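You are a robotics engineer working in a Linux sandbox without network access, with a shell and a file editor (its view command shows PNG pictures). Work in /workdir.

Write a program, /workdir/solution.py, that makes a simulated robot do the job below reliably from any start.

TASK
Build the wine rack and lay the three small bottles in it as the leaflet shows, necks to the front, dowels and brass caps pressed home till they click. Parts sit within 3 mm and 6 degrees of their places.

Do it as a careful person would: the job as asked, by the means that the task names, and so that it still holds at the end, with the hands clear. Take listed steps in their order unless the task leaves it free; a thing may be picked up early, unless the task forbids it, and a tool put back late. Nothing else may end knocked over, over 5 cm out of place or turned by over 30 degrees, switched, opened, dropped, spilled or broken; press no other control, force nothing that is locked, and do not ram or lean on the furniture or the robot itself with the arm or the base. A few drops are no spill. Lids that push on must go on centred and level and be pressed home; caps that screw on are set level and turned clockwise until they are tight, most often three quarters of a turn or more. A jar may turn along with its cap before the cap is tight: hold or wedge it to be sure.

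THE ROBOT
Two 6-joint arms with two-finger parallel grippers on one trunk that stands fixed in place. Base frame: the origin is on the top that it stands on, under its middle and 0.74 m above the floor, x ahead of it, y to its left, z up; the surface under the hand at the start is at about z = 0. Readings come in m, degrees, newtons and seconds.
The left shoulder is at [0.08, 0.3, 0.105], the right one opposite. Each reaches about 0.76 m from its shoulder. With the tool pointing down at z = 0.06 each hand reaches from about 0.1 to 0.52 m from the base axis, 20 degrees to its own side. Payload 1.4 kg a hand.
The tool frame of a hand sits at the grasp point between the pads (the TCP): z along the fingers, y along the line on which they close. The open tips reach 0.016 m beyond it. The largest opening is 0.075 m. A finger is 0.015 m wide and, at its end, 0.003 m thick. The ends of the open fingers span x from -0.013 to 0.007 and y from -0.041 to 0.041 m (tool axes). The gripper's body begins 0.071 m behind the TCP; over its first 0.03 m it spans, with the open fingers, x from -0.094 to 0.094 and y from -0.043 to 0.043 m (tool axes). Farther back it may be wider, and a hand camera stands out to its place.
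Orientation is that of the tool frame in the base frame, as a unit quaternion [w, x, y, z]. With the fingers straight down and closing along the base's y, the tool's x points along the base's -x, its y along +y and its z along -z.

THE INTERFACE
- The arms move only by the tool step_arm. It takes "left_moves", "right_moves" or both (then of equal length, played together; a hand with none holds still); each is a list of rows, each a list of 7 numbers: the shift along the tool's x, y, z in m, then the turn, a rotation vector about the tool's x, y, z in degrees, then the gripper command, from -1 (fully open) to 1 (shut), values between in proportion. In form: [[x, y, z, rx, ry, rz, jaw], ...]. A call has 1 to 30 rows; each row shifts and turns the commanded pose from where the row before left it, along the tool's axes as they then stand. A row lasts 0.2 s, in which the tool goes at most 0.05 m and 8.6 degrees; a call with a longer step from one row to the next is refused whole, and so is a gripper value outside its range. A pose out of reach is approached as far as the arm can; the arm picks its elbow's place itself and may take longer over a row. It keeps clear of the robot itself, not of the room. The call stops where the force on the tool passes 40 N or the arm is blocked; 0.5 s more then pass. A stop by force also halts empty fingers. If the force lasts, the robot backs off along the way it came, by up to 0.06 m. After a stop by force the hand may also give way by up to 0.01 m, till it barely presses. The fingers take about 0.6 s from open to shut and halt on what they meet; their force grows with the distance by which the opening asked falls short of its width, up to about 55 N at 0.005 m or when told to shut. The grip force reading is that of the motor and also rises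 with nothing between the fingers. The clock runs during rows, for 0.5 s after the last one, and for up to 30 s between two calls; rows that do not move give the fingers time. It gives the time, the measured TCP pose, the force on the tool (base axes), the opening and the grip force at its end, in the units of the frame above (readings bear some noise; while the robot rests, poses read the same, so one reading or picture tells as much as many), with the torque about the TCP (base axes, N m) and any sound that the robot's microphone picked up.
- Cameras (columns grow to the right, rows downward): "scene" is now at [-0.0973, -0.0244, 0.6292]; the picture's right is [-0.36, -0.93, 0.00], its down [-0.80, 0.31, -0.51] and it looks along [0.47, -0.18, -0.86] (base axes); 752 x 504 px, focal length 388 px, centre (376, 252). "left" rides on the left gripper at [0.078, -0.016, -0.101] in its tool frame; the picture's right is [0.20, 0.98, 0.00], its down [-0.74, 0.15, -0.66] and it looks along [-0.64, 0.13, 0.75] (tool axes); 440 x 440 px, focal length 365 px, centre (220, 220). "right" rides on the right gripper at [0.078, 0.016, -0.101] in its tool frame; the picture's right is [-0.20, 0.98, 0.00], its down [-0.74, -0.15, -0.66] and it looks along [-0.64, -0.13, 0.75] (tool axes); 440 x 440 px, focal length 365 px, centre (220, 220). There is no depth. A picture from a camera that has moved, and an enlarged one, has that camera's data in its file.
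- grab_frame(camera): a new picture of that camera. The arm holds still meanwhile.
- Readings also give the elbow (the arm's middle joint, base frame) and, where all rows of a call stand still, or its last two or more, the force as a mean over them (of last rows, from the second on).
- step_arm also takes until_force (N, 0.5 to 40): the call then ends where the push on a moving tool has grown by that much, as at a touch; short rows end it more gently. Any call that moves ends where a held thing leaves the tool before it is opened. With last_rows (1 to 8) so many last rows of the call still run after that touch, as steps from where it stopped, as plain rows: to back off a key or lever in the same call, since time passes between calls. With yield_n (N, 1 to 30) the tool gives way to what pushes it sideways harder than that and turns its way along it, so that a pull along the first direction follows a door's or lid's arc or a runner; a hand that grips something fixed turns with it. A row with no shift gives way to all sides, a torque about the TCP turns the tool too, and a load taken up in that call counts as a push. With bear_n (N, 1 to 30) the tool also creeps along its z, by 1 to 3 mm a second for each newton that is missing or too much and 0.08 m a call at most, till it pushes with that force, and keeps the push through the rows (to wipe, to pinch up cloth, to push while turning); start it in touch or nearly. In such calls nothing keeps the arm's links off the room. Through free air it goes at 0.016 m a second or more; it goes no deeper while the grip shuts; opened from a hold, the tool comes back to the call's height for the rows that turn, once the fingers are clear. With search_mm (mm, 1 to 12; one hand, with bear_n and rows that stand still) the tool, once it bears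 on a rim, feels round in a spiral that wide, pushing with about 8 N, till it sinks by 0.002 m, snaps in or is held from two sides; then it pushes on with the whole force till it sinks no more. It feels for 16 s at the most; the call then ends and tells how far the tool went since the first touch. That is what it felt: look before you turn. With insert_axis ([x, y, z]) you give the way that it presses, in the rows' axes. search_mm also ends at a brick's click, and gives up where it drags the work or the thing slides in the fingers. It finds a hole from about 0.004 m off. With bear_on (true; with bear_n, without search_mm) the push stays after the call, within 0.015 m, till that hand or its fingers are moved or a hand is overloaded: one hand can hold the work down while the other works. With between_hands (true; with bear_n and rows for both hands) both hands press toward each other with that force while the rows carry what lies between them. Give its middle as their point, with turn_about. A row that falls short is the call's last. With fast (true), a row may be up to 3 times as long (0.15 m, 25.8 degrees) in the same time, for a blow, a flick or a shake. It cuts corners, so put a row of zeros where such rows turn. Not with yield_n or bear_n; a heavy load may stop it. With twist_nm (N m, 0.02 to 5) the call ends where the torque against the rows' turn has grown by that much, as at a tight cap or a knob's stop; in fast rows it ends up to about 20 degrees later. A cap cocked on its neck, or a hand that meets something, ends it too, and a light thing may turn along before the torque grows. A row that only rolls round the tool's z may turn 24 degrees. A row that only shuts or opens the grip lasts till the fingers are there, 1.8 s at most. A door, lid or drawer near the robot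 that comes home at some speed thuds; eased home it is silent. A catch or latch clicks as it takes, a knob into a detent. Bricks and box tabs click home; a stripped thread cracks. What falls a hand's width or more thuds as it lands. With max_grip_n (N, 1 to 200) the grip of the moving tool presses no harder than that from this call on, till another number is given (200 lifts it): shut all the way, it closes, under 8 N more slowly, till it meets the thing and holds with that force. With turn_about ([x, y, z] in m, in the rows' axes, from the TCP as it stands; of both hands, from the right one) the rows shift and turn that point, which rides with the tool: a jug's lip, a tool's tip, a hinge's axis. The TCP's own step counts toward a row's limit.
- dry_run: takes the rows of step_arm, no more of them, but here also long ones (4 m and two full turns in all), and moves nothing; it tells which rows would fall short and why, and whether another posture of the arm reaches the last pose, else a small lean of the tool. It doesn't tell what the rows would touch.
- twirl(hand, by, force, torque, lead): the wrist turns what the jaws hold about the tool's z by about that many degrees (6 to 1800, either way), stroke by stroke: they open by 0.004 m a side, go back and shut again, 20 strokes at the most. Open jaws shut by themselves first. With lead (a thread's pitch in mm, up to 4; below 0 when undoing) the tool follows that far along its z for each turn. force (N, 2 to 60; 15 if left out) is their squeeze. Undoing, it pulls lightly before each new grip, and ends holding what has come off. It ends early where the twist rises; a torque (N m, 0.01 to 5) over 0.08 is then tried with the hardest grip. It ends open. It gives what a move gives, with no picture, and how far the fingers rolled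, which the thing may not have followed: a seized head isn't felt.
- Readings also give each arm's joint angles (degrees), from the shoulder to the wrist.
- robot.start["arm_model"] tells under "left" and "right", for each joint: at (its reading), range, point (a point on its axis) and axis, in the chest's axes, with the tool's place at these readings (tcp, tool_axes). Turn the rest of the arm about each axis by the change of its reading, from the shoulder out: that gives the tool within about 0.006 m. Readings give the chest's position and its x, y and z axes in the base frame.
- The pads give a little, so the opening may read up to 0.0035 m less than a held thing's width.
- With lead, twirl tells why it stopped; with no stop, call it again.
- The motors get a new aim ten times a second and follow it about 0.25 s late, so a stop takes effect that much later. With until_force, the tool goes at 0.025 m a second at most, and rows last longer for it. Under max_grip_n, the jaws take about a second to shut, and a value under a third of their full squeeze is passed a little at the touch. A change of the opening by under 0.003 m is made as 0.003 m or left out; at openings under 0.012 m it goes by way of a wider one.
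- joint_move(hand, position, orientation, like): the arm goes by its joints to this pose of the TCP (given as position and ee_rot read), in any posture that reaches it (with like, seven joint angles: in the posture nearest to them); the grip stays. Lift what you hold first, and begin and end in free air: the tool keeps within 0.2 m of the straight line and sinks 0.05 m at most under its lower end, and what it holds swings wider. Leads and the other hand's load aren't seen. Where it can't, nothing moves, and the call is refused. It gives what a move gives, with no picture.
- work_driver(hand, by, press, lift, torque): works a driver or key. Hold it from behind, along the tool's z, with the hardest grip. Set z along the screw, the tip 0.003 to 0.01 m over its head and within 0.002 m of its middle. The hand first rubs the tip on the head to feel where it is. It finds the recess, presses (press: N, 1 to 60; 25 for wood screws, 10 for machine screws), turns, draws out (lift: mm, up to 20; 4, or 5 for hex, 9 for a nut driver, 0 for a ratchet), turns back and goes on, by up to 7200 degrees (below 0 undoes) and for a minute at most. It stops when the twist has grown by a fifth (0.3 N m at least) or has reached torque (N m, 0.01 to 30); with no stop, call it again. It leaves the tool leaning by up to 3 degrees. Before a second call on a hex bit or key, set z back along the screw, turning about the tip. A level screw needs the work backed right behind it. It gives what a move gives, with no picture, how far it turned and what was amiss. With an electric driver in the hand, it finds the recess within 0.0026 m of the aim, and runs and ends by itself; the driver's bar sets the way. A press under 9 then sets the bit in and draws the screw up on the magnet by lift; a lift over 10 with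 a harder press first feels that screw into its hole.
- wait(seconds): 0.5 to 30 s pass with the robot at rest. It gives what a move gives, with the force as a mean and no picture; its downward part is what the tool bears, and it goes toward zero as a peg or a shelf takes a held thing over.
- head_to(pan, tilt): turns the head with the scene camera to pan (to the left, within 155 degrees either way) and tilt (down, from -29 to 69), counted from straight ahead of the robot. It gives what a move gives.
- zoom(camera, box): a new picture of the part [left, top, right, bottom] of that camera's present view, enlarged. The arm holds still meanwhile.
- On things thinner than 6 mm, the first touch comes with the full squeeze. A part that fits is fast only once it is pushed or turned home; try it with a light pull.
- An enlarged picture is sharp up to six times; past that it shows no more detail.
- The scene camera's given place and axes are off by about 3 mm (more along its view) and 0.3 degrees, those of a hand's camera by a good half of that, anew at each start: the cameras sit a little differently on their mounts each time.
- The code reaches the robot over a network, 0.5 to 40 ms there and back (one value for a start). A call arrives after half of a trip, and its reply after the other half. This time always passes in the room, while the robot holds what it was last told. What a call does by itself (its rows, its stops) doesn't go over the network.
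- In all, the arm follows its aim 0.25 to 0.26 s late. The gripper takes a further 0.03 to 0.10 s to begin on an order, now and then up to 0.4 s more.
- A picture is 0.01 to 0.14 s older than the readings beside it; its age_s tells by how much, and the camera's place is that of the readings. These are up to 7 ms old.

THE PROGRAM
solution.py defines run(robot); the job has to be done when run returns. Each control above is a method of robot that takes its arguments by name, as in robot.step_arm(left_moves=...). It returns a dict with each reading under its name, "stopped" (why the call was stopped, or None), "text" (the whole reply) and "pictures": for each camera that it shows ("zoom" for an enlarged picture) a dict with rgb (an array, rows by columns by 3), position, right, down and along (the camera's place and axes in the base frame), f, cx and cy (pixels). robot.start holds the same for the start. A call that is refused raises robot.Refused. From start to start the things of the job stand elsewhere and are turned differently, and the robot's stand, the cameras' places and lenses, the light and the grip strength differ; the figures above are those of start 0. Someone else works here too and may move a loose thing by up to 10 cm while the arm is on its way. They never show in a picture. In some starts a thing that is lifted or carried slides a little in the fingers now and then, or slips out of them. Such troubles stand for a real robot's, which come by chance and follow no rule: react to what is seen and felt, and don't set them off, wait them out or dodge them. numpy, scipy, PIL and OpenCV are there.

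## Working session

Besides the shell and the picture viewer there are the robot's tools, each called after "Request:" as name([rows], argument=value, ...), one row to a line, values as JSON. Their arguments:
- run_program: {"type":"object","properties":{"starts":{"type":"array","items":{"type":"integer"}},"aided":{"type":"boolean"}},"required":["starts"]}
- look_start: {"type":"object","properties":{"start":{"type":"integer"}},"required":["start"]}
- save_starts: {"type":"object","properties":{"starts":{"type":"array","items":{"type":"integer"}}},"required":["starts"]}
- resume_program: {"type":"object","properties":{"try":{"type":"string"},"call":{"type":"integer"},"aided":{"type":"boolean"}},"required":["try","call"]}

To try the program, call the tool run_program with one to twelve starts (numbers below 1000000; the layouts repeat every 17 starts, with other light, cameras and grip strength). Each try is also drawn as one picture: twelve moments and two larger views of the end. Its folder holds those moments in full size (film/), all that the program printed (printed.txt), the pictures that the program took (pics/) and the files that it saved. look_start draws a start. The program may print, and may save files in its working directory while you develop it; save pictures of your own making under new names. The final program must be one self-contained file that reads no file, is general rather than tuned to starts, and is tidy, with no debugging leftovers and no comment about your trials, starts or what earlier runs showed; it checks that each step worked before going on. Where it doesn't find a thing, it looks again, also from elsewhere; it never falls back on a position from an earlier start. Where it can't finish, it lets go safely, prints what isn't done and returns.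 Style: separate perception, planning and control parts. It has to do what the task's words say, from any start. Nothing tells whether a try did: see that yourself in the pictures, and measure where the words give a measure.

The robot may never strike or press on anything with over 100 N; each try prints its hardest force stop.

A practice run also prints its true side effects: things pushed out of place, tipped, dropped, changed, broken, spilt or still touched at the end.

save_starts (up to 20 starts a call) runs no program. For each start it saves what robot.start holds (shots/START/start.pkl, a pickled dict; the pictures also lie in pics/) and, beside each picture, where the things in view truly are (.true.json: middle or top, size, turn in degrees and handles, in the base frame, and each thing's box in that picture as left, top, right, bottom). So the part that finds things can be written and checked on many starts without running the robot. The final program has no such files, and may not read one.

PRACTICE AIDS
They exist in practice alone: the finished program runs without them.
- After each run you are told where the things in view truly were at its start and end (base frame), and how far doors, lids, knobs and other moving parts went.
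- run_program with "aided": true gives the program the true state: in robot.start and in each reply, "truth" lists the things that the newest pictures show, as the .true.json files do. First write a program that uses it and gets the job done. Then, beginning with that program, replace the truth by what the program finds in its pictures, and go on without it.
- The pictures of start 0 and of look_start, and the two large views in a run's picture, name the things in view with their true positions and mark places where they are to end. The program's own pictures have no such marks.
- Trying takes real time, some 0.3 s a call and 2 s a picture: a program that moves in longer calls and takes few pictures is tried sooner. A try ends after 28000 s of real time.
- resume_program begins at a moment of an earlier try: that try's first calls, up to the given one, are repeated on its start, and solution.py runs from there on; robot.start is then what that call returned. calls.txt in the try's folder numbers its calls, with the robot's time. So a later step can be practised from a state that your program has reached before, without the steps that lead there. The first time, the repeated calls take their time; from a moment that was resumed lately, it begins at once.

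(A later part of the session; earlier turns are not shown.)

```bash
cd /workdir; cat src/60_plan.py src/70_arm.py
```

```text
# ======================================================================================
# Planning: free room, grasps, routes by way of resting places, and ways through the air
# ======================================================================================

def sheet(low, high, step=12):
    """Points all over the faces of a box given in mm."""
    X = np.array(list(product(*(np.linspace(a, b, int((b - a) / step) + 2) for a, b in zip(low, high)))))
    return X[((X == low) | (X == high)).any(1)] * MM


FINGER_SKIN = np.concatenate([FINGERS[1].skin, FINGERS[-1].skin])
FINGER_SIDES = np.repeat([EY, -EY], len(FINGER_SKIN) // 2, 0)
FINGER_TIPS = FINGER_SKIN[:, 2] > -30 * MM
BALL = unit(sheet((-1, -1, -1), (1, 1, 1), 1.5))
HAND_SKIN = {hand: np.concatenate([sheet((-97, -42, -85), (7, 42, -54)), sheet((-72, -28, -150), (-16, 28, -85), 20),
                                   np.array([83, -16 * s, -108]) * MM + 15 * MM * BALL,
                                   line_samples((0, -0.016 * s, -0.105), (0.07, -0.016 * s, -0.105), 10 * MM)[0],
                                   np.array([-44, 0, -166]) * MM + 42 * MM * BALL]) for hand, s in SIDE.items()}


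class Relief:
    """The heights of all things over a millimetre grid, widened by several margins."""
    CORNER, SIZE, MARGINS = np.array([-0.35, -0.95]), (1200, 1600), (1, 3, 6, 12)

    def __init__(self, bench, without=()):
        pieces = []
        for part in bench.known():
            if part not in without and part.state != "held":
                pieces += self.pieces(part.shape, part.pose)
        for s in SIDE.values():
            pieces += self.pieces(Shape(cylinders=[(0.04, 0, 0.14)]), shift(0.06, 0.3 * s))
        pieces += self.pieces(Shape(cylinders=[(0.05, 0, 0.9)]), np.eye(4))
        heights = np.pad(np.zeros(np.array(self.SIZE) - 200, np.int16), 100, constant_values=900)
        for X in sorted(pieces, key=lambda X: X[:, 2].max()):
            outline = cv2.convexHull(self.cells(X)[:, ::-1].astype(np.int32))
            cv2.fillConvexPoly(heights, outline, int(round(X[:, 2].max() / MM)))
        self.maps = [cv2.dilate(heights, cv2.getStructuringElement(cv2.MORPH_ELLIPSE, (2 * r + 1,) * 2)) for r in self.MARGINS]
        self.lowest = cv2.erode(heights, np.ones((13, 13), np.uint8))

    @staticmethod
    def pieces(shape, T):
        for low, high in shape.boxes:
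            cuts = np.linspace(low[2], high[2], int((high[2] - low[2]) / (20 * MM) * (T[2, 2] < 0.99)) + 2)
            for a, b in zip(cuts, cuts[1:]):
                yield apply(T, list(product((low[0], high[0]), (low[1], high[1]), (a, b))))
        for radius, *ends in shape.cylinders:
            yield apply(T, np.concatenate([circle_samples((0, 0, z), radius, 4 * MM)[0] for z in ends]))

    def cells(self, X):
        return np.clip((X[..., :2] - self.CORNER) / MM + 0.5, 0, np.array(self.SIZE) - 1).astype(int)

    def over(self, X, margin):
        """How far the lowest of these points is above things that are widened by the margin (mm)."""
        return (X[:, 2] - self.maps[self.MARGINS.index(margin)][tuple(self.cells(X).T)] * MM).min()

    def flat(self, X):
        """The height of the level top that carries all these points with room to spare, or None."""
        cells = tuple(self.cells(X).T)
        return self.lowest[cells].min() * MM if self.maps[-1][cells].max() <= self.lowest[cells].min() + 1 else None


class Grasp:
    """A tool pose in a part's frame, the width it holds, and how poor it is for carrying and for fitting."""

    def __init__(self, tool, width, cost, risk=0.0):
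        self.tool, self.width, self.cost, self.risk = tool, width * MM, cost, risk


def finger_reach(lean, way):
    """How far the fingers' ends reach from the TCP in a direction of the frame that they lean in."""
    return (apply(tool_turn(0, lean * DEG), FINGER_SKIN[FINGER_TIPS]) @ way).max()


def side_grasp(height, radius, lean, cost, risk):
    """Takes a round part from its side, with the fingers ending short of what it lies on."""
    way = np.sign(lean) * EX
    depth = min(radius - 0.8, 9) * MM - finger_reach(lean, way)
    return Grasp(shift(*(depth * way + height * MM * EZ)) @ tool_turn(0, lean * DEG), 2 * radius, cost, risk)


@cache
def grasps(kind):
    if kind in RAILS:
        places = {"top back rail": [(-34, 0), (34, 0)], "top neck rail": [(-24, 0), (24, 0)]}.get(kind, [(0, 0)])
        return [Grasp(shift(x * MM, 0, 2.5 * MM + finger_reach(lean, -EZ)) @ tool_turn(0, lean * DEG), 24, cost + ((lean - 15) / 25) ** 2)
                for x, cost in places + [(-72, 1.5), (72, 2)] for lean in (-15, 0, 10, 20, 30, 40)]
    if kind in BOTTLES:
        return [side_grasp(72, 26, side * 90 + lean, ((lean - 12) / 25) ** 2, 0) for side in (1, -1) for lean in (-15, 0, 12, 24, 36, 48)]
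    radius, holds = {"dowel": (5.9, [(38, 5.9), (24, 5.9), (10, 5.9)]), "post": (12, [(40, 12), (68, 6), (25, 12)]), "cap": (10.3, [(8, 10.3)])}[kind]
    found = []
    for lean in (-30, -15, 0, 15, 25, 35, 45):
        height = {"dowel": 37 * MM, "post": 45 * MM, "cap": 2.5 * MM + finger_reach(lean, -EZ)}[kind]
        found.append(Grasp(shift(z=height) @ tool_turn(0, lean * DEG), 2 * radius, 0.3 * (lean / 30) ** 2, ((lean - 15) / 20) ** 2))
    for rank, (height, radius) in enumerate(holds):
        found += [side_grasp(height, radius, lean, 0.5 + 0.3 * rank, 12) for lean in (-105, -90, -70, -52, -46, -40, 58, 64, 75, 90, 110)]
    if kind == "dowel":
        by_ends = turn(EY, np.pi / 2) @ shift(-24 * MM, 0, 10.6 * MM)
        found += [Grasp(by_ends @ shift(y=side * aside * MM) @ tool_turn(side * np.pi / 2, 0), 48, 0.8 + aside / 6, np.inf)
                  for side in (1, -1) for aside in (0, 3.5)]
    return found


def variants(kind, T):
    """The poses that look the same as T."""
    if not isinstance(SHAPES[kind], Turned):
        return [T, T @ turn(EZ, np.pi)]
    poses = []
    for S in [T] + [T @ shift(z=SHAPES[kind].length) @ turn(EX, np.pi)] * (kind == "dowel"):
        if abs(S[2, 2]) < 0.85:
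            poses += [S @ turn(EZ, bearing(S[2]) + a + b) for a in (0, np.pi) for b in np.array([0, -12, 12]) * DEG]
        elif S[2, 2] > 0:
            poses += [S @ turn(EZ, a - bearing(S[:, 0])) for a in np.arange(0, 360, 15) * DEG]
    return poses


class Hold:
    """One way to have a part at a pose in a hand: the tool's pose there, and the room left beside each finger."""

    def __init__(self, hand, grasp, pose, slack, cost):
        self.hand, self.grasp, self.pose, self.slack, self.cost = hand, grasp, pose, slack, cost
        self.tool, self.opening = pose @ grasp.tool, min(grasp.width + 2 * slack, FULL_GAP)


class Planner:
    """Plans for one part on the bench as it is known now."""
    HOVER = 45 * MM

    def __init__(self, bench, part=None):
        self.bench, self.part, self.relief = bench, part, Relief(bench, [part])

    def angles(self, hand, T, room=3 * DEG):
        angles = self.bench.linkages[hand].solve(T, 0)
        return angles if joint_room(angles) > room else None

    def own_room(self, hand, angles, T):
        """How far the hand keeps from its own upper arm and from the other arm."""
        X, (_, shoulder, elbow) = apply(T, HAND_SKIN[hand][::3]), forward(hand, angles)[1][:3]
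        share = np.clip((X - shoulder) @ (elbow - shoulder) / norm(elbow - shoulder) ** 2, 0, 1)
        room = norm(X - shoulder - share[:, None] * (elbow - shoulder)).min() - 0.038
        return min([room] + [shape.distance(apply(S, X)).min() for shape, S in self.others[hand] if norm(apply(S, T[:3, 3])) < 0.45])

    @cached_property
    def others(self):
        return {hand: [(shape, inv(T)) for shape, T in self.bench.linkages[other].body()[2:]] for hand, other in zip(SIDE, reversed(SIDE))}

    def hold(self, hand, grasp, poses):
        """The best hold with this grasp among the poses, or None."""
        ranked, best = [], None
        for P in poses:
            T = P @ grasp.tool
            low = self.angles(hand, T) if T[2, 2] < -0.35 and abs(T[2, 1]) < 0.3 else None
            high = None if low is None else self.angles(hand, shift(z=self.HOVER) @ T, 1.5 * DEG)
            if high is not None:
                cramp = max(14 * DEG - min(joint_room(low), joint_room(high) + 3 * DEG), 0) / (9 * DEG)
                stretch = max(50 * DEG - high[2], 0) / (20 * DEG)
                ranked.append((cramp ** 2 + stretch ** 2 + 0.2 * low[5] ** 2 + 0.6 * (low[4] - np.pi / 2) ** 2 + 20 * T[2, 1] ** 2, P, low))
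        for cost, P, angles in sorted(ranked, key=lambda entry: entry[0]):
            if best and best.cost <= cost:
                break
            T = P @ grasp.tool
            body = apply(T, HAND_SKIN[hand])
            if self.relief.over(body, 6) < 3 * MM:
                continue
            cost += (self.relief.over(body, 12) < 8 * MM) + 0.0
            for slack, margin, extra in ((9, 6, 0), (7, 3, 0.4), (4.5, 3, 1), (4, 1, 2.5), (2.5, 1, 5)):
                fingers = apply(T, FINGER_SKIN + FINGER_SIDES * (grasp.width / 2 + slack * MM))
                if self.relief.over(fingers[FINGER_TIPS], margin) > -1.5 * MM and self.relief.over(fingers[~FINGER_TIPS], 3) > 2 * MM:
                    if (not best or cost + extra < best.cost) and self.own_room(hand, angles, T) > 8 * MM:
                        best = Hold(hand, grasp, P, slack * MM, cost + extra)
                    break
        return best

    def holds(self, T, keys=None):
        """The best hold of the part at T for each hand and grasp that has one."""
        poses = variants(self.part.kind, T)
        found = {key: self.hold(*key, poses) for key in (product(SIDE, grasps(self.part.kind)) if keys is None else keys)}
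        return {key: hold for key, hold in found.items() if hold}

    def resting_places(self, near, upright, count, keep_out=()):
        """Poses in which the part can rest on a free level top, spread out round a point."""
        shape, found = self.part.shape, []
        if not isinstance(shape, Turned):
            turns = [turn(EZ, yaw) for yaw in np.arange(0, 180, 30) * DEG]
        else:
            lying = shift(-shape.length / 2, 0, shape.radius) @ turn(EY, np.pi / 2)
            turns = [np.eye(4)] if upright else [turn(EZ, yaw) @ lying for yaw in np.arange(0, 180 if self.part.kind == "dowel" else 360, 45) * DEG]
        spots = np.array(list(product(np.arange(0.15, 0.47, 0.015), np.arange(-0.52, 0.34, 0.015))))
        spots = spots[np.argsort(norm(spots - near[:2]))]
        for centre, radius in keep_out:
            spots = spots[norm(spots - centre[:2]) > radius + shape.reach * (not upright)]
        while len(spots) and count:
            heights = [self.relief.flat(apply(shift(*spots[0]) @ S, shape.skin[::3])) for S in turns]
            poses = [shift(*spots[0], z) @ S for S, z in zip(turns, heights) if z is not None and z < 17 * MM]
            spots = spots[norm(spots - spots[0]) > (0.055 if poses else 0)]
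            found, count = found + poses, count - bool(poses)
        return found

    def route(self, goals, fitting, avoid=()):
        """The first move of the best way to one of the goal poses: the holds at its start and end, and whether it is the last."""
        def moves(starts, ends, risky):
            return [(starts[key].cost + hold.cost + key[1].cost + (key[1].risk if risky else 0), starts[key], hold)
                    for key, hold in ends.items() if key in starts]

        def least(entries):
            return min(entries, key=lambda entry: entry[0], default=(np.inf, None, None, False))

        first = self.holds(self.part.pose)
        for key in set(avoid) & set(first):
            first[key].cost += 3 * avoid.count(key)
        lasts = [self.holds(T) for T in goals]
        best = least([(*move, True) for ends in lasts for move in moves(first, ends, fitting)])
        between, step = (self.part.middle + goals[0][:3, 3]) / 2, 4.5
        stages = []
        for upright in (True, False) if isinstance(self.part.shape, Turned) else (False,):
            if best[0] < (step + 1.5) * (1 if upright or not stages else 2) or upright and self.part.kind in BOTTLES:
                continue
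            fresh = [self.holds(T) for T in self.resting_places(between, upright, 12 if upright else 6)]
            for holds in fresh:
                rest = least([move for ends in lasts for move in moves(holds, ends, fitting)])[0]
                rest = min([rest] + [least(moves(holds, onward, False))[0] + step + left for onward, left in stages])
                best = least([best] + [(cost + step + rest, start, end, False) for cost, start, end in moves(first, holds, False)])
                stages += [(holds, rest)] * upright
        return best

    def free(self, hand, path, gap, load, margin, height):
        """Whether the hand and its load keep that high above all things along a path of angles."""
        skin = np.concatenate([FINGER_SKIN[::2] + FINGER_SIDES[::2] * gap / 2, HAND_SKIN[hand], load])
        for a, b in zip(path, path[1:]):
            for angles in np.linspace(a, b, int(np.abs(b - a).max() / (2.5 * DEG)) + 2)[1:]:
                T = self.bench.linkages[hand].at(angles)
                if self.relief.over(apply(T, skin), margin) < height or self.own_room(hand, angles, T) < 4 * MM:
                    return False
        return True

    def climb(self, hand, angles, gap, load):
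        """Angles of poses ever higher above this one; the tool leans outward where it has to."""
        T, steps, lean = self.bench.linkages[hand].at(angles), [angles], 0
        across = np.cross(T[:3, 3] - (0.06, 0.3 * SIDE[hand], T[2, 3]), EZ)
        while len(steps) < 9 and lean < 50 * DEG:
            above = self.angles(hand, pose(rot(unit(across), lean) @ T[:3, :3], T[:3, 3] + 0.025 * len(steps) * EZ))
            if above is None or above[2] < 25 * DEG:
                lean += 6 * DEG
            elif lean and not self.free(hand, [steps[-1], above], gap, load, 3, 2 * MM):
                break
            else:
                steps.append(above)
        return steps

    def way(self, hand, start, goal, gap, load=np.zeros((0, 3))):
        """Legs of angles from start to goal: up, across and down; None if there is no free way."""
        ups, downs = (self.climb(hand, angles, gap, load) for angles in (start, goal))
        for margin, height in ((12, 14 * MM), (6, 6 * MM)):
            for i, j in sorted(product(range(len(ups)), range(len(downs))), key=lambda pair: sum(pair) + 0.1 * np.ptp(pair)):
                for via in ([], [0.5 * (ups[i] + downs[j]) + np.array([0, -10, -8, 8, 0, 0]) * DEG]):
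                    across = [ups[i], *via, downs[j]]
                    if min(map(joint_room, across[1:-1]), default=1) > 0 and self.free(hand, [ups[i], *across], gap, load, margin, height):
                        return [leg for leg in (ups[1:i + 1], across[1:], downs[:j][::-1]) if leg]
        return None
# ======================================================================================
# Control: one arm, with its joints' friction and play made up for
# ======================================================================================

class Blocked(Exception):
    """A move was stopped before its end."""


def eased(count):
    """Shares of a way for count rows, gentle at both ends."""
    speed = np.minimum(np.minimum(np.arange(count) + 0.6, np.arange(count)[::-1] + 0.4), 2.6)
    return np.cumsum(speed) / speed.sum()


class Arm:
    """Moves one arm through link angles; the command leads each joint by the lag that it last showed."""
    FRICTION = np.array([0.47, 0.9, 1.0, 0.88, 0.65, 0.75]) * DEG
    PLAY = np.array([0.2, 0.04, 0.04, 0.06, 0.1, 0.1]) * DEG
    SLACK = np.array([0.08, 0.08, 0.08, 0.15, 0.15, 0.15]) * DEG
    STIFFNESS = np.array([80, 80, 80, 10, 10, 10])

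    def __init__(self, robot, hand, linkage):
        self.robot, self.hand, self.linkage = robot, hand, linkage
        self.jaw, self.squeeze, self.sounds = -1.0, 200, []
        self.bias, self.way = np.zeros(6), np.zeros(6)
        self.read(robot.start)
        self.command, self.anchored = self.motors.copy(), False

    @property
    def angles(self):
        return self.linkage.angles

    @property
    def tool(self):
        return self.linkage.pose

    def read(self, reply, before=None):
        w, *xyz = reply[self.hand + "_ee_rot"]
        self.reading = pose(Rotation.from_quat([*xyz, w]).as_matrix(), reply[self.hand + "_position"])
        self.motors = inverse(self.hand, self.reading)
        if self.motors is None:
            self.motors = np.delete(reply[self.hand + "_joint angles"], 2) * DEG
        self.gap, self.force = reply[self.hand + "_finger_gap"], np.array(reply[self.hand + "_force"])
        self.sounds += [line.lower() for line in reply["text"].splitlines() if "sound" in line.lower() or "heard" in line.lower()]
        before = next(a for a in (before, self.angles, self.motors) if a is not None)
        self.linkage.update(np.clip(before, self.motors - self.PLAY, self.motors + self.PLAY), self.gap)
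        self.reply = reply

    def anchor(self):
        """Sets the robot's own commanded pose, which the rows build on, to the one kept here."""
        T = forward(self.hand, self.command)[0]
        *xyz, w = Rotation.from_matrix(T[:3, :3]).as_quat()
        self.read(self.robot.joint_move(hand=self.hand, position=T[:3, 3].tolist(), orientation=[w, *xyz],
                                        like=np.insert(self.command / DEG, 2, 0).tolist()))
        self.anchored = True

    def send(self, commands, jaws=None, before=None, **options):
        """Plays joint commands as rows; gives why they were stopped, if they were."""
        if not self.anchored:
            self.anchor()
        rows, last = [], self.command
        for command, jaw in zip(commands, np.broadcast_to(self.jaw if jaws is None else jaws, len(commands))):
            command = np.clip(command, JOINT_LOW - DEG, JOINT_HIGH + DEG)
            for count in range(1, 200):
                poses = [forward(self.hand, last + (command - last) * k / count)[0] for k in range(count + 1)]
                steps = np.array([untwist(inv(A) @ B) for A, B in zip(poses, poses[1:])])
                if norm(steps[:, :3]).max() < 0.049 and norm(steps[:, 3:]).max() < 8.5 * DEG:
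                    break
            rows += [([*step[:3], *step[3:] / DEG, float(jaw)], last + (command - last) * (k + 1) / count)
                     for k, step in enumerate(steps)]
            last = command
        for first in range(0, len(rows), 30):
            batch = rows[first:first + 30]
            reply = self.robot.step_arm(**{self.hand + "_moves": [row for row, _ in batch]}, max_grip_n=self.squeeze, **options)
            self.command, self.jaw = batch[-1][1], batch[-1][0][6]
            self.read(reply, before)
            if reply["stopped"]:
                self.command, self.anchored = self.motors + self.bias, False
                self.way[:] = 0
                return reply["stopped"]
        return None

    def lead(self, path):
        """The commands that take the links along a path of angles."""
        commands, command, links = [], self.command.copy(), self.angles.copy()
        far = np.abs(np.array(path) - links).max(0) > 0.8 * DEG
        for target in path:
            error = target - links
            onward = error * self.way > 0
            moving = (np.abs(error) > self.SLACK) | onward
            self.way = np.where(moving, np.sign(error), self.way)
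            fresh = target + self.bias + self.way * (self.FRICTION + self.PLAY)
            command = np.where(onward & ~far, command + error, np.where(moving, fresh, command))
            links = np.where(moving, target, links)
            commands.append(command)
        return commands

    def follow(self, path, rest=1, jaw=None, free=True):
        """Follows a path of link angles; in free air the joints that moved show their lag."""
        start, motors, commands = self.angles, self.motors, self.lead(path)
        stopped = self.send(commands + commands[-1:] * rest, jaw, path[-5] if len(path) > 5 else start)
        if stopped:
            raise Blocked(stopped)
        if free:
            lag = self.command - self.motors - self.way * self.FRICTION
            moved = (np.abs(self.motors - motors) > 0.5 * DEG) & (np.abs(path[-1] - path[len(path) // 2 - 1]) > 0.3 * DEG)
            self.bias += np.where(moved, 0.35, 0) * (lag - self.bias)

    def sweep(self, waypoints, pace=1.0, **options):
        """Goes through waypoints of link angles, straight in the joints."""
        path, last = [], self.angles
        for angles in waypoints:
            way = [forward(self.hand, last + (angles - last) * k / 4)[0] for k in range(5)]
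            steps = np.array([untwist(inv(A) @ B) for A, B in zip(way, way[1:])])
            rows = 4 * max(norm(steps[:, :3]).max() / 0.042, norm(steps[:, 3:]).max() / (7.5 * DEG)) / pace
            path += list(last + (angles - last) * eased(int(rows + min(rows + 1, 3)))[:, None])
            last = angles
        self.follow(path, **options)

    def straight(self, T, speed):
        """The link angles, row by row, of a straight way to the tool pose T."""
        start = self.tool
        step = untwist(inv(start) @ T)
        rows = max(norm(step[:3]), 0.15 * norm(step[3:])) / (0.2 * speed)
        path = [self.linkage.solve(blend(start, T, k)) for k in eased(int(rows + min(rows + 1, 2)))]
        if any(joint_room(angles) < -DEG for angles in path):
            raise Blocked("out of reach")
        return path

    def glide(self, T, speed=0.06, **options):
        self.follow(self.straight(T, speed), **options)

    def miss(self, T, points):
        """How far points that ride with the tool are from where they would be at the tool pose T."""
        return apply(T, points) - apply(self.tool, points)

    def effects(self, points):
        """How points that ride with the tool (three rows each) and then its turn follow the joints."""
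        _, joints, axes = forward(self.hand, self.angles)
        return np.concatenate([np.cross(axes, p - joints).T for p in apply(self.tool, points)] + [axes.T])

    def aim(self, T, points, within, tries=5):
        """Trims the joints, the wrist's above all, till the shoulder alone would lower the points to their places at T."""
        for attempt in range(tries + 1):
            error, G = self.linkage.solve(T) - self.angles, self.effects(points)
            G = G * np.r_[np.tile([1, 1, 0.3], len(points)), [0.025] * 3][:, None]
            wanted = G @ error
            drop = wanted[2:-3:3].sum() / G[2:-3:3, 1].sum()
            left = (wanted - drop * G[:, 1]).reshape(-1, 3)
            off = norm(left[:-1]).max()
            if off < within and norm(left[-1]) < 0.025 * 1.5 * DEG or attempt == tries:
                return drop, off
            effort = np.array([0.25, 0, 0.25, 0.02, 0.02, 0.005]) * np.where(error * self.way < 0, 1.5, 1)
            change = np.linalg.lstsq(np.r_[G, np.diag(effort)], np.r_[wanted, np.zeros(6)], rcond=None)[0]
            change[np.abs(change) < self.SLACK] = change[1] = 0
            self.follow([self.angles + change], rest=1)

    def land(self, drop, T):
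        """Lowers the tool by the shoulder alone, then goes straight on to T."""
        touch = self.angles + drop * np.eye(6)[1]
        onward = self.linkage.solve(T) - self.linkage.solve(shift(z=self.linkage.at(touch)[2, 3] - T[2, 3]) @ T)
        extra = np.eye(6)[1] * 0.25 * DEG
        self.follow([*np.linspace(self.angles, touch + extra, 5)[1:], *np.linspace(touch + extra, touch + onward + extra, 4)], free=False)

    def push(self, T, point, force, rows=5, rest=1):
        """Heads for T with a force (room axes) through a point of the tool, as the joints' springs need it."""
        give = self.effects([point])[:3].T @ force / self.STIFFNESS
        goal = self.linkage.solve(T) + self.bias + give
        self.way = np.zeros(6)
        return self.send([*np.linspace(self.command, goal, rows + 1)[1:], *[goal] * rest])

    def relax(self):
        self.way = np.zeros(6)
        self.send([(self.command + self.motors + self.bias) / 2, self.motors + self.bias])

    def open(self, gap, rest=3):
        self.send([self.command] * rest, jaw_for(gap))

    def close(self, force):
        self.squeeze = force
        self.send([self.command] * 3, 1.0)


def jaw_for(gap):
    return float(np.clip(1 - 2 * gap / FULL_GAP, -1, 1))
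```

```bash
cd /workdir; cat dev/mk.sh dev/logger.py dev/xbase.py dev/x3.py dev/lib.py dev/meas.py dev/sv.py dev/t2.py; cat dev/x2.py
```

```text
#!/bin/bash
cd /workdir; cat src/[1-7]*.py dev/logger.py dev/xbase.py dev/$1 > solution.py; python -m py_compile solution.py && echo built

import pickle, cv2


class Logged:
    def __init__(self, robot):
        self._r, self.start, self.Refused, self.n = robot, robot.start, robot.Refused, 0
        self._f = open("log.pkl", "wb")
        self._put("start", {}, robot.start)

    def _put(self, name, kw, r):
        r = dict(r)
        r["pictures"] = {c: {k: v for k, v in p.items() if k != "rgb"} for c, p in r.get("pictures", {}).items()}
        pickle.dump((self.n, name, kw, r), self._f); self._f.flush()

    def __getattr__(self, name):
        def call(**kw):
            r = getattr(self._r, name)(**kw)
            self.n += 1
            self._put(name, kw, r)
            return r
        return call

import pickle, time
np.set_printoptions(precision=2, suppress=True, linewidth=170)
class Rig:
    def __init__(s, robot):
        s.robot = robot; s.B = B = Belief(); s.parts = []
        s.head = Frame(B, None, np.eye(4), spread([3, 3, 5], 0.3))
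        s.arms, s.cams = {}, {}
        for h in SIDE:
            L = Linkage(B, h); s.arms[h] = Arm(robot, h, L)
            s.cams[h] = Frame(B, L, inv(s.arms[h].reading) @ View(robot.start['pictures'][h]).T, spread([1.2, 1.2, 2], 0.15))
    def add(s, kind, T, cov):
        p = Part(s.B, kind, SHAPES[kind]); p.attach(None, T, cov); s.parts.append(p); return p
    def covers(s, hand=None):
        out = []
        for h, a in s.arms.items():
            body = a.linkage.body()
            out += [(PALM, a.tool, .003)] if h == hand else [(sh, T, .008) for sh, T in body]
        return out
    def look(s, cam, at=None, k=1, slide=False, tag='', only=None):
        fr = s.head if cam == 'scene' else s.cams[cam]
        if at is None: v = View(s.robot.grab_frame(camera=cam)['pictures'][cam])
        else:
            base = s.base[cam]; u = base.pixels(apply(inv(fr.pose), at)); w = np.round(base.size / k); lo = np.clip(np.round(u - w / 2), 0, base.size - w)
            v = View(s.robot.zoom(camera=cam, box=[int(a) for a in (*lo, *(lo + w))])['pictures']['zoom'])
        if cam == 'scene': fr.local = v.T
        t = time.process_time()
        back = inv(fr.pose); parts = []
        for p in only or s.parts:
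            P = apply(back, p.middle); u = v.pixels(P); r = v.f * p.shape.reach / max(P[2], .02)
            if P[2] > 0 and (u > -r).all() and (u < v.size + r).all(): parts.append(p)
        if cam != 'scene': parts += s.arms[cam].linkage.fingers
        m = align(s.B, v, fr, parts, s.covers(cam), slide)
        s.B.mean, s.B.cov = m.mean, m.cov
        print(tag, cam, 'cpu %.2f' % (time.process_time() - t), ' '.join('%s %.2f/%d' % (p.kind, m.support[p], m.seen[p]) for p in parts if m.seen[p] > 8))
        s.n = getattr(s, 'n', 0) + 1
        im = v.rgb.copy(); back = inv(fr.pose); Ms = [(p.shape, back @ p.pose, 0.) for p in parts]
        for i, (sh, M, _) in enumerate(Ms):
            X, D, W = visible_edges(v, sh, M, Ms[:i] + Ms[i + 1:] + [(a, back @ b, c) for a, b, c in s.covers(cam)], 4)
            for u in np.round(project_edges(v, M, X, D)[0]).astype(int): im[u[1], u[0]] = (0, 255, 255)
        cv2.imwrite('v%03d_%s.png' % (s.n, tag), im[..., ::-1])
        return m
    def begin(s):
        R, L = s.arms['right'], s.arms['left']
        s.base = {h: View(s.robot.start['pictures'][h]) for h in SIDE}
        s.robot.head_to(pan=-12, tilt=55)
        L.sweep([np.array([0, -20, 100, 70, 90, 0]) * DEG])
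        R.sweep(np.array([[0, 0, 80, 60, 90, 0], [-70, 0, 80, 60, 90, 0]]) * DEG)
        s.base['scene'] = View(s.robot.grab_frame(camera='scene')['pictures']['scene']); s.head.local = s.base['scene'].T
    def start0(s):
        rest = spread([1.5, 1.5, .1], [.05, .05, 1.5])
        s.plinth = s.add('plinth', level(.203, -.131, 0, -17 * DEG), rest)
        s.rails = [s.add(n, level(x, .125, .009, -np.pi / 2), rest) for n, x in [('low back rail', .313), ('low neck rail', .361), ('top back rail', .409), ('top neck rail', .457)]]
        s.posts = [s.add('post', level(.263, y, .009), rest) for y in (.094, .156, .218)] + [s.add('post', level(.371, -.019, 0), rest)]
        s.dowels = [s.add('dowel', level(.212, y, .011), spread([1.5, 1.5, .5], 1)) for y in (.032, .094, .156, .218)]
        s.caps = [s.add('cap', level(x, y, .009), rest) for x, y in [(.206, -.335), (.223, -.394), (.223, -.456), (.223, -.518)]]
        s.bottles = [s.add(k, pose(rot(EY, -np.pi / 2), (.469, y, .043)), spread([1.5, 1.5, .5], 1)) for k, y in [('chardonnay', -.345), ('merlot', -.425), ('rose', -.505)]]
        for at in [(.22, -.13, 0), (.33, .12, .02), (.33, -.42, .02)]: s.look('scene', at, 2.4, tag='survey', slide=True)
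        R = s.arms['right']
        R.sweep([np.array([0, 0, 80, 60, 90, 0]) * DEG])
        for p, hd, ln in [((.27, -.12, .13), 50, 15), ((.24, -.03, .14), 75, 30), ((.29, -.13, .10), -20, 15)]:
            R.sweep([R.linkage.solve(shift(*p) @ tool_turn(hd * DEG, ln * DEG))], rest=2); s.look('right', slide=True, tag='cal')
        print('offsets', s.B.mean[R.linkage.offsets] / DEG, 'mount', s.B.mean[s.cams['right'].block] * 1e3)
    def say(s, tag, T=None, h='right'):
        R = s.arms[h]
        print(tag, 't %.1f' % R.reply['t'], 'tool', R.tool[:3, 3] * 1e3, '' if T is None else 'miss %s' % ((T[:3, 3] - R.tool[:3, 3]) * 1e3), 'F', R.force, 'gap %.1f' % (R.gap * 1e3), R.sounds); R.sounds = []
def up(T, z): return shift(z=z) @ T
def run(robot):
    robot = Logged(robot); s = Rig(robot)
    R, L = s.arms['right'], s.arms['left']
    robot.head_to(pan=-12, tilt=55)
    L.sweep([np.array([0, -20, 100, 70, 90, 0]) * DEG])
    R.sweep(np.array([[0, 0, 80, 60, 90, 0], [-95, 0, 80, 60, 90, 0], [-95, 50, 30, 70, 90, 0]]) * DEG)
    v = View(robot.grab_frame(camera='scene')['pictures']['scene'])
    w, h = 4 * round(v.f * 752 / 1050 / 4), 4 * round(v.f * 504 / 1050 / 4)
    k = round(752 * v.f / 1050 / 94); w, h = 94 * k, 63 * k
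    uv = v.pixels(apply(inv(v.T), [(x, y, z) for x in (.05, .54) for y in (-.64, .38) for z in (0, .06)]))
    lo, hi = np.clip(uv.min(0), 0, v.size).astype(int), np.clip(uv.max(0), 0, v.size).astype(int)
    n = np.ceil((hi - lo) / (w, h)).astype(int)
    for top in np.linspace(lo[1], hi[1] - h, n[1]).astype(int):
        for left in np.linspace(lo[0], hi[0] - w, n[0]).astype(int):
            robot.zoom(camera='scene', box=[int(left), int(top), int(left + w), int(top + h)])
    print(v.f, lo, hi, n, w, h)
import glob as _g, os as _o
_o.environ.setdefault('OMP_NUM_THREADS','1')
for _f in sorted(_g.glob('/workdir/src/[1-8]*.py')): exec(compile(open(_f).read(),_f,'exec'))
from meas import *
np.set_printoptions(precision=4,suppress=True,linewidth=170)
def Tof(r,h):
    q=r[h+'_ee_rot'];return pose(Rotation.from_quat([*q[1:],q[0]]).as_matrix(),r[h+'_position'])
def overlay(view,C,items,k=1,covers=()):
    im=cv2.resize(view.rgb,None,fx=k,fy=k,interpolation=cv2.INTER_CUBIC) if k!=1 else view.rgb.copy()
    Ms=[(s,inv(C)@T,0.) for s,T in items];cv=[(s,inv(C)@T,g) for s,T,g in covers]
    for i,(s,M,_) in enumerate(Ms):
        X,D,W=visible_edges(view,s,M,Ms[:i]+Ms[i+1:]+cv,spacing=4/k)
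        for u in project_edges(view,M,X,D)[0]:
            u=np.round((u+.5)*k-.5).astype(int);im[u[1],u[0]]=(0,255,255)
    return im
import json, numpy as np, cv2
from PIL import Image
def load(run,n,cam='zoom'):
    p=json.load(open(f'/workdir/runs/{run}/pics/{n:03d}_{cam}.json'))
    p={k:np.array(v) for k,v in p.items()}
    p['rgb']=np.array(Image.open(f'/workdir/runs/{run}/pics/{n:03d}_{cam}.png').convert('RGB'))
    return p
def rectify(p,O,U,V,nu,nv):
    g=np.array(O)+np.arange(nu)[None,:,None]*np.array(U)+np.arange(nv)[:,None,None]*np.array(V)
    d=g-p['position'];z=d@p['along']
    u=p['cx']+p['f']*(d@p['right'])/z-.5;v=p['cy']+p['f']*(d@p['down'])/z-.5
    return cv2.remap(p['rgb'],u.astype('f4'),v.astype('f4'),cv2.INTER_CUBIC)
def back(p,u,v,z):
    d=p['along']+(u-p['cx'])/p['f']*p['right']+(v-p['cy'])/p['f']*p['down']
    return p['position']+d*(z-p['position'][2])/d[2]
import pickle,glob,os
def readlog(run):
    d=glob.glob(f'/workdir/runs/{run}*')[0];out=[]
    f=open(d+'/log.pkl','rb')
    while True:
        try: out.append(pickle.load(f))
        except Exception: break
    files=[x for x in sorted(glob.glob(d+'/pics/*.png'),key=lambda s:(int(os.path.basename(s).split('_')[0]),s)) if not os.path.basename(x).startswith('000')]
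    k=0
    for n,name,kw,r in out[1:]:
        for c,p in r['pictures'].items():
            while k<len(files) and not files[k].endswith(f'_{c}.png'): k+=1
            if k<len(files): p['file']=files[k];k+=1
    return out
def pic(p):
    p=dict(p);p['rgb']=np.array(Image.open(p['file']).convert('RGB'));return p
from lib import *
import time
def run_of(s): return ('011' if s<26 else '012')+f'_start{s}'
K={'limestone plinth':'plinth','two bottle back rail':'low back rail','two bottle neck rail':'low neck rail','one bottle back rail':'top back rail','one bottle neck rail':'top neck rail','brass post cap':'cap','rack post':'post','beech dowel':'dowel','small rose bottle':'rose','small merlot bottle':'merlot','small chardonnay bottle':'chardonnay'}
def mosaic_of(s,F=1000.):
    L=readlog(run_of(s)); tiles=[View.of(pic(r['pictures']['zoom'])) for n,name,kw,r in L if name=='zoom']
    base=[View.of(pic(r['pictures']['scene'])) for n,name,kw,r in L if name=='grab_frame'][0]
    uv=base.pixels(apply(inv(base.T),[(x,y,z) for x in WORK_AREA[:,0] for y in WORK_AREA[:,1] for z in (0,.09)]))
    m=base.crop(uv,4).scaled(F)
    for t in tiles: m.paste(t)
    truth={}
    for n,name,kw,r in L:
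        for t in r['truth']: truth[(t['name'],tuple(t['centre']))]=dict(t,kind=K.get(t['name'],t['name']))
    return m,list(truth.values())
if __name__=='__main__':
    v,tr=mosaic_of(30);cv2.imwrite('/workdir/pics/r.png',v.rgb[...,::-1])
    t=time.process_time();S=Search(v,v.T,lambda xy:np.zeros(len(xy))+.004);print(S.view.size,time.process_time()-t)
    for k in ('parts board','bottle board','plinth','rose','merlot','low back rail','cap','post','dowel'):
        t=time.process_time();c=S.propose(k,6);print(k,'%.1fs'%(time.process_time()-t),*['%.2f %s %d|'%(s,np.round(apply(T,SHAPES[k].middle)*1e3),bearing(T[:3,0])/DEG) for s,T in c])
from sv import *
import sys
def bench_of(s,v):
    b=Bench();b.cameras['scene'].local=v.T
    b.linkages['left'].update(np.array([0,-20,100,70,90,0])*DEG,.075);b.linkages['right'].update(np.array([-95,50,30,70,90,0])*DEG,.075)
    return b
if __name__=='__main__':
  for s in map(int,sys.argv[1:]):
    v,tr=mosaic_of(s);b=bench_of(s,v);t=time.process_time();b.search(v,'scene');t=time.process_time()-t
    out=[];err=[]
    off=np.median([min([p.middle-q['centre'] for p in b.known(q['kind'])],key=norm) for q in tr if b.known(q['kind'])],0)
    for q in tr:
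        c=b.known(q['kind']);e=min([norm(p.middle-off-q['centre']) for p in c]+[9])
        if q['kind'] in SHAPES:
            if e>.006: out.append('%s %s off %.0f'%(q['kind'],q['centre'],e*1e3))
            else: err.append(e)
    print(s,'%.0fs'%t,'err %.1f/%.1f'%(np.mean(err)*1e3,max(err)*1e3),'lost',[p.kind for p in b.lost()],out,'low',['%s %.2f'%(p.kind,p.merit) for p in b.known() if p.merit<.65 and 'board' not in p.kind])
    print('    ',sorted([d[2] for d in b.dbg])[::-1])
    cv2.imwrite(f'/workdir/pics/det{s}.png',overlay(v,b.cameras['scene'].pose,[(p.shape,p.pose) for p in b.known()])[...,::-1])
    pickle.dump(b,open(f'/workdir/dev/bench{s}.pkl','wb'))
def run(robot):
    robot = Logged(robot); s = Rig(robot); s.begin(); s.start0(); R = s.arms['right']
    data = []
    d = s.dowels[0]
    g = lambda: shift(*apply(d.pose, (0, 0, .037))) @ tool_turn(65 * DEG, 15 * DEG)
    R.sweep([R.linkage.solve(up(g(), .07)), R.linkage.solve(up(g(), .035))], jaw=jaw_for(.03), rest=1)
    s.look('right', tag='hover', slide=True)
    R.glide(g()); s.say('down', g())
    R.close(200); s.say('closed')
    d.attach(R.linkage, d.pose, spread([1, .5, 1], [.7, 2, 1]), R.tool)
    R.glide(up(R.tool, .05)); s.say('lifted')
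    foot = lambda: d.offset[None, :3, 3]
    for hole in [(95, 60), (95, -60)]:
        P0 = lambda: s.plinth.pose @ shift(hole[0] * MM, hole[1] * MM)
        az = bearing(P0()[:3, 3] - (.06, -.3, 0))
        def goal(z, off=(0, 0)):
            P = shift(*(rot(EZ, az) @ [off[0] * MM, off[1] * MM, 0])) @ P0() @ shift(z=z); T = P @ inv(d.offset)
            return P @ turn(EZ, az - bearing(-T[:3, 0])) @ inv(d.offset)
        rel = lambda: rot(EZ, -az) @ (d.pose[:3, 3] - P0()[:3, 3]) * 1e3
        R.sweep([R.linkage.solve(goal(.06)), R.linkage.solve(goal(.028))], rest=1); s.say('over', goal(.028))
        s.look('right', tag='over'); s.look('right', d.pose[:3, 3], 2.5, tag='overz')
        for off in [(0, 0), (1, 0), (-1, 0), (0, 1), (0, -1), (1.7, 0), (-1.7, 0), (0, 1.7), (0, -1.7), (2.5, 0), (0, 2.5)]:
            t0 = R.reply['t']
            R.glide(goal(.0195, off)); drop, e = R.aim(goal(.0155, off), foot(), .5 * MM)
            land = rot(EZ, -az) @ (apply(R.linkage.at(R.angles + drop * np.eye(6)[1]), foot()[0]) - P0()[:3, 3]) * 1e3
            t1 = R.reply['t']; z0 = rel()[2]
            R.land(drop, goal(.011, off))
            print(off, 'aim %.1fs err %.1f z0 %.1f' % (t1 - t0, e * 1e3, z0), 'land', land[:2], 'end', rel(), 'F', R.force, R.sounds)
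            R.glide(up(R.tool, .016))
            if off in ((0, -1), (0, -1.7)): d.doubt(spread(.3, .5)); s.look('right', d.pose[:3, 3], 2.5, tag='chk'); print('held', d.offset[:3, 3] * 1e3, d.offset[:3, 2])
    for k in range(4):
        R.glide(goal(.0195)); drop, e = R.aim(goal(.0155), foot(), .5 * MM); R.land(drop, goal(.011)); print('end', rel())
        if rel()[2] < 13.5: break
        R.glide(up(R.tool, .012))
    for f in (4, 8, 12, 16, 22):
        R.push(goal(0), foot()[0], -f * EZ); print('push', f, rel(), R.force, R.sounds); data.append((R.command, R.motors, R.reply))
    R.relax(); print('relaxed', rel(), R.force)
    s.look('right', d.pose[:3, 3], 2.5, tag='home')
    # drag test
    T = R.tool
    for k in range(3):
        T = shift(.012, .02) @ T; R.glide(T, free=False); s.say('drag', T)
    R.relax(); R.open(.03); s.say('open')
    d.attach(s.plinth, P0(), spread([.5, .5, 2], 1)); s.plinth.doubt(spread([15, 15, 0], [0, 0, 8]))
    R.glide(up(R.tool, .08)); R.sweep([np.array([-40, 0, 80, 60, 90, 0]) * DEG])
    s.look('scene', s.plinth.middle, 2.4, tag='done', slide=True, only=[s.plinth, d]); s.look('scene', d.middle, 6, tag='done', only=[s.plinth, d]); print('seat', d.offset[:3, 3] * 1e3, d.offset[:3, 2], untwist(s.plinth.pose))
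    pickle.dump(data, open('data.pkl', 'wb'))
```

View /workdir/start0/pics/000_scene.png

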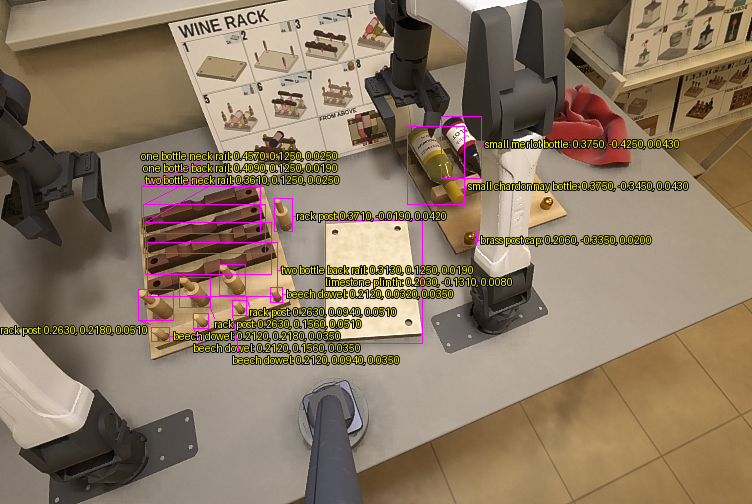

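```bash
cd /workdir; head -c 5000 layouts.txt; cat dev/t5.py; ls pics | head -80; ls runs
```

```text
== start 0 {'position': [-0.0973, -0.0244, 0.6292], 'right': [-0.3631, -0.9317, 0.0], 'down': [-0.8029, 0.3129, -0.5073], 'along': [0.4727, -0.1842, -0.8618], 'f': 388.0, 'cx': 376.0, 'cy': 252.0, 'age_s': 0.032}
   beech dowel [0.212, 0.032, 0.035] -90.0 0 [0.012, 0.012, 0.048] 
   beech dowel [0.212, 0.094, 0.035] -90.0 0 [0.012, 0.012, 0.048] 
   beech dowel [0.212, 0.156, 0.035] -90.0 0 [0.012, 0.012, 0.048] 
   beech dowel [0.212, 0.218, 0.035] -90.0 0 [0.012, 0.012, 0.048] 
   brass post cap [0.206, -0.335, 0.02] -15.0 0 [0.021, 0.021, 0.022] 
   limestone plinth [0.203, -0.131, 0.008] -17.0 0 [0.23, 0.16, 0.016] 
   one bottle back rail [0.409, 0.125, 0.019] -90.0 0 [0.22, 0.024, 0.02] 
   one bottle neck rail [0.457, 0.125, 0.025] -90.0 0 [0.22, 0.024, 0.032] 
   rack post [0.263, 0.094, 0.051] -90.0 0 [0.024, 0.024, 0.083] 
   rack post [0.263, 0.156, 0.051] -90.0 0 [0.024, 0.024, 0.083] 
   rack post [0.263, 0.218, 0.051] -90.0 0 [0.024, 0.024, 0.083] 
   rack post [0.371, -0.019, 0.042] 98.0 0 [0.024, 0.024, 0.083] 
   small chardonnay bottle [0.375, -0.345, 0.043] -90.0 90 [0.052, 0.052, 0.19] 
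   small merlot bottle [0.375, -0.425, 0.043] -90.0 90 [0.052, 0.052, 0.19] 
   two bottle back rail [0.313, 0.125, 0.019] -90.0 0 [0.22, 0.024, 0.02] 
   two bottle neck rail [0.361, 0.125, 0.025] -90.0 0 [0.22, 0.024, 0.032] 
== start 1 {'position': [-0.0915, -0.0114, 0.6315], 'right': [-0.1642, -0.9864, 0.0], 'down': [-0.8319, 0.1384, -0.5374], 'along': [0.5301, -0.0882, -0.8434], 'f': 351.0, 'cx': 376.0, 'cy': 252.0, 'age_s': 0.039}
   beech dowel [0.194, 0.011, 0.015] 22.0 90 [0.012, 0.012, 0.048] 
   beech dowel [0.212, 0.094, 0.035] -90.0 0 [0.012, 0.012, 0.048] 
   beech dowel [0.212, 0.156, 0.035] -90.0 0 [0.012, 0.012, 0.048] 
   beech dowel [0.212, 0.218, 0.035] -90.0 0 [0.012, 0.012, 0.048] 
   brass post cap [0.223, -0.332, 0.02] -90.0 0 [0.021, 0.021, 0.022] 
   limestone plinth [0.355, -0.158, 0.008] -170.0 0 [0.23, 0.16, 0.016] 
   one bottle back rail [0.409, 0.125, 0.019] -90.0 0 [0.22, 0.024, 0.02] 
   one bottle neck rail [0.474, 0.233, 0.025] 97.0 0 [0.22, 0.024, 0.032] 
   rack post [0.188, -0.043, 0.042] 64.0 0 [0.024, 0.024, 0.083] 
   rack post [0.248, 0.165, 0.051] 100.0 0 [0.024, 0.024, 0.083] 
   rack post [0.252, 0.113, 0.051] 44.0 0 [0.024, 0.024, 0.083] 
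   rack post [0.263, 0.218, 0.051] -90.0 0 [0.024, 0.024, 0.083] 
   small chardonnay bottle [0.375, -0.345, 0.043] -90.0 90 [0.052, 0.052, 0.19] 
   small merlot bottle [0.375, -0.425, 0.043] -90.0 90 [0.052, 0.052, 0.19] 
   two bottle back rail [0.313, 0.125, 0.019] -90.0 0 [0.22, 0.024, 0.02] 
   two bottle neck rail [0.366, 0.114, 0.025] -91.0 0 [0.22, 0.024, 0.032] 
== start 2 {'position': [-0.0899, -0.0218, 0.6363], 'right': [-0.2973, -0.9548, 0.0], 'down': [-0.7693, 0.2395, -0.5922], 'along': [0.5654, -0.1761, -0.8058], 'f': 389.3, 'cx': 376.0, 'cy': 252.0, 'age_s': 0.018}
   beech dowel [0.193, -0.035, 0.006] 67.0 90 [0.012, 0.012, 0.048] 
   beech dowel [0.212, 0.094, 0.035] -90.0 0 [0.012, 0.012, 0.048] 
   beech dowel [0.212, 0.156, 0.035] -90.0 0 [0.012, 0.012, 0.048] 
   beech dowel [0.212, 0.218, 0.035] -90.0 0 [0.012, 0.012, 0.048] 
   brass post cap [0.223, -0.332, 0.02] -90.0 0 [0.021, 0.021, 0.022] 
   limestone plinth [0.31, -0.161, 0.008] 158.0 0 [0.23, 0.16, 0.016] 
   one bottle back rail [0.409, 0.125, 0.019] -90.0 0 [0.22, 0.024, 0.02] 
   one bottle neck rail [0.457, 0.125, 0.025] -90.0 0 [0.22, 0.024, 0.032] 
   rack post [0.263, 0.094, 0.051] -90.0 0 [0.024, 0.024, 0.083] 
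   rack post [0.263, 0.156, 0.051] -90.0 0 [0.024, 0.024, 0.083] 
   rack post [0.263, 0.218, 0.051] -90.0 0 [0.024, 0.024, 0.083] 
   rack post [0.265, -0.047, 0.025] -10.0 70 [0.024, 0.024, 0.083] 
   small chardonnay bottle [0.375, -0.345, 0.043] -90.0 90 [0.052, 0.052, 0.19] 
   small merlot bottle [0.375, -0.425, 0.043] -90.0 90 [0.052, 0.052, 0.19] 
   two bottle back rail [0.313, 0.125, 0.019] -90.0 0 [0.22, 0.024, 0.02] 
   two bottle neck rail [0.361, 0.125, 0.025] -90.0 0 [0.22, 0.024, 0.032] 
== start 3 {'position': [-0.0851, -0.0146, 0.6402], 'right': [-0.1912, -0.9815, 0.0], 'down': [-0.7596, 0.148, -0.6333], 'along': [0.6216, -0.1211, -0.7739], 'f': 281.0, 'cx': 376.0, 'cy': 252.0, 'age_s': 0.035}
   beech dowel [0.212, 0.032, 0.035] -90.0 0 [0.012, 0.012, 0.048] 
   beech dowel [0.212, 0.094, 0.035] -90.0 0 [0.012, 0.012, 0.048] 
   beech dowel [0.212, 0.156, 0.035] -90.0 0 [0.012, 0.012, 0.048] 
   beech dowel [0.212, 0.218, 0.035] -90.0 0 [0.012, 0.012, 0.048] 
   brass post cap [0.222, -0.33, 0.02] -93.0 0 [0.021, 0.021, 0.022] 
   limestone plinth [0.311, -0.185, 0.008] -177.0 0 [0.23, 0.16, 0.016] 
   one bottle back rail [0.409, 0.125, 0.019] -90.0 0 [0.22, 0.024, 0.02] 
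   one bottle neck rail [0.463, 0.139, 0.025] -96.0 0 [0.22, 0.024, 0.032] 
   rack post [0.262, 0.175, 0.051] -124.0 0 [0.024, 0.024, 0.083] 
   rack post [0.263, 0.094, 0.051] -90.0 0 [0.024, 0.024, 0.083] 
   rack post [0.263, 0.218, 0.05from t2 import *
def desc(h):
    T=h.tool;return '%s a%d %s sl%.0f c%.1f'%(h.hand[0],np.degrees(np.arctan2(h.grasp.tool[0,2],-h.grasp.tool[2,2])),np.round(T[:3,3]*1e3).astype(int),h.slack*1e3,h.cost)
def sim(b,part,goal,fit=True,goals=None):
    for k in range(4):
        t=time.process_time();P=Planner(b,part);c,a,e,last=P.route(goals(P) if goals else [goal],fit)
        if a is None: print('   NONE',part.kind,np.round(part.middle*1e3));break
        w=P.way(a.hand,P.angles(a.hand,shift(z=.045)@a.tool,0),P.angles(a.hand,shift(z=.045)@e.tool,0),a.grasp.width,apply(inv(a.grasp.tool),part.shape.skin))
        if V or c>6 or w is None: print('   %s %.1f: %s -> %s %s %.1fs'%(part.kind,c,desc(a),desc(e),'NOWAY' if w is None else [len(l) for l in w],time.process_time()-t))
        part.attach(None,e.pose,spread(1,1))
        if last: return
    if goal is not None: part.attach(None,goal,spread(1,1))
V=0
if __name__=='__main__':
  V=sys.argv[1]=='v'
  for s in map(int,sys.argv[1+V:]):
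    b=pickle.load(open(f'bench{s}.pkl','rb'));pl=b.known('plinth')[0];print(s,np.round(pl.middle*1e3),round(bearing(pl.pose[:3,0])/DEG))
    l,r=b.known(*BOARDS);mid=(l.pose[:3,3]+r.pose[:3,3])/2;F=level(mid[0]-.04,mid[1],0,-np.pi/2)
    for p in b.known('post','dowel'):
        if norm(p.middle[:2]-pl.middle[:2])<.15 or norm(p.middle[:2]-F[:2,3])<.15: sim(b,p,None,False,lambda P:P.resting_places(p.middle,True,8,[(pl.middle,.17),(F[:3,3],.17)]))
    at=lambda x,y,z:pl.pose@shift(x*MM,y*MM,z*MM)
    for p,c in zip(sorted(b.known('dowel'),key=lambda p:(not p.upright,p.middle[1])),sorted(CORNERS,key=lambda c:-at(*c,0)[1,3])[::-1]): sim(b,p,at(*c,2))
    pl_parts=b.known('dowel');[p.attach(pl,p.pose,spread(1,1)) for p in pl_parts]
    s_=1 if at(0,60,0)[1,3]>at(0,-60,0)[1,3] else -1
    k=b.known('low back rail')[0];T=k.pose;sim(b,k,at(0,60*s_,16));k.attach(pl,at(0,60,16),spread(1,1))
    pl.attach(None,F,spread(1,1))
    sim(b,b.known('low neck rail')[0],at(0,-60,16))
    for kind,x in(('rose',-37),('chardonnay',37)): sim(b,b.known(kind)[0],at(x,95,49)@turn(EX,np.pi/2))
    for p,c in zip(sorted(b.known('post'),key=lambda p:p.middle[1]),[(95,60),(95,-60),(-95,60),(-95,-60)]): sim(b,p,at(*c,36))
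    sim(b,b.known('top back rail')[0],at(0,60,86));sim(b,b.known('top neck rail')[0],at(0,-60,86))
    for p,c in zip(b.known('cap'),CORNERS): sim(b,p,at(*c,106))
    sim(b,b.known('merlot')[0],at(0,95,119)@turn(EX,np.pi/2))
all0.png
all1.png
all2.png
det17.png
det18.png
det19.png
det20.png
det21.png
det22.png
det23.png
det24.png
det25.png
det26.png
det27.png
det28.png
det29.png
det30.png
det31.png
det32.png
det33.png
e22.png
e27.png
e33.png
m.png
m1.png
m2.png
mask_left.png
mask_right.png
r.png
002_start0
003_start0
004_start0
005_start0
006_start0
006_start17
007_start6
008_start0
009_start0
010_start0
011_start17
011_start18
011_start19
011_start20
011_start21
011_start22
011_start23
011_start24
011_start25
012_start26
012_start27
012_start28
012_start29
012_start30
012_start31
012_start32
012_start33
```

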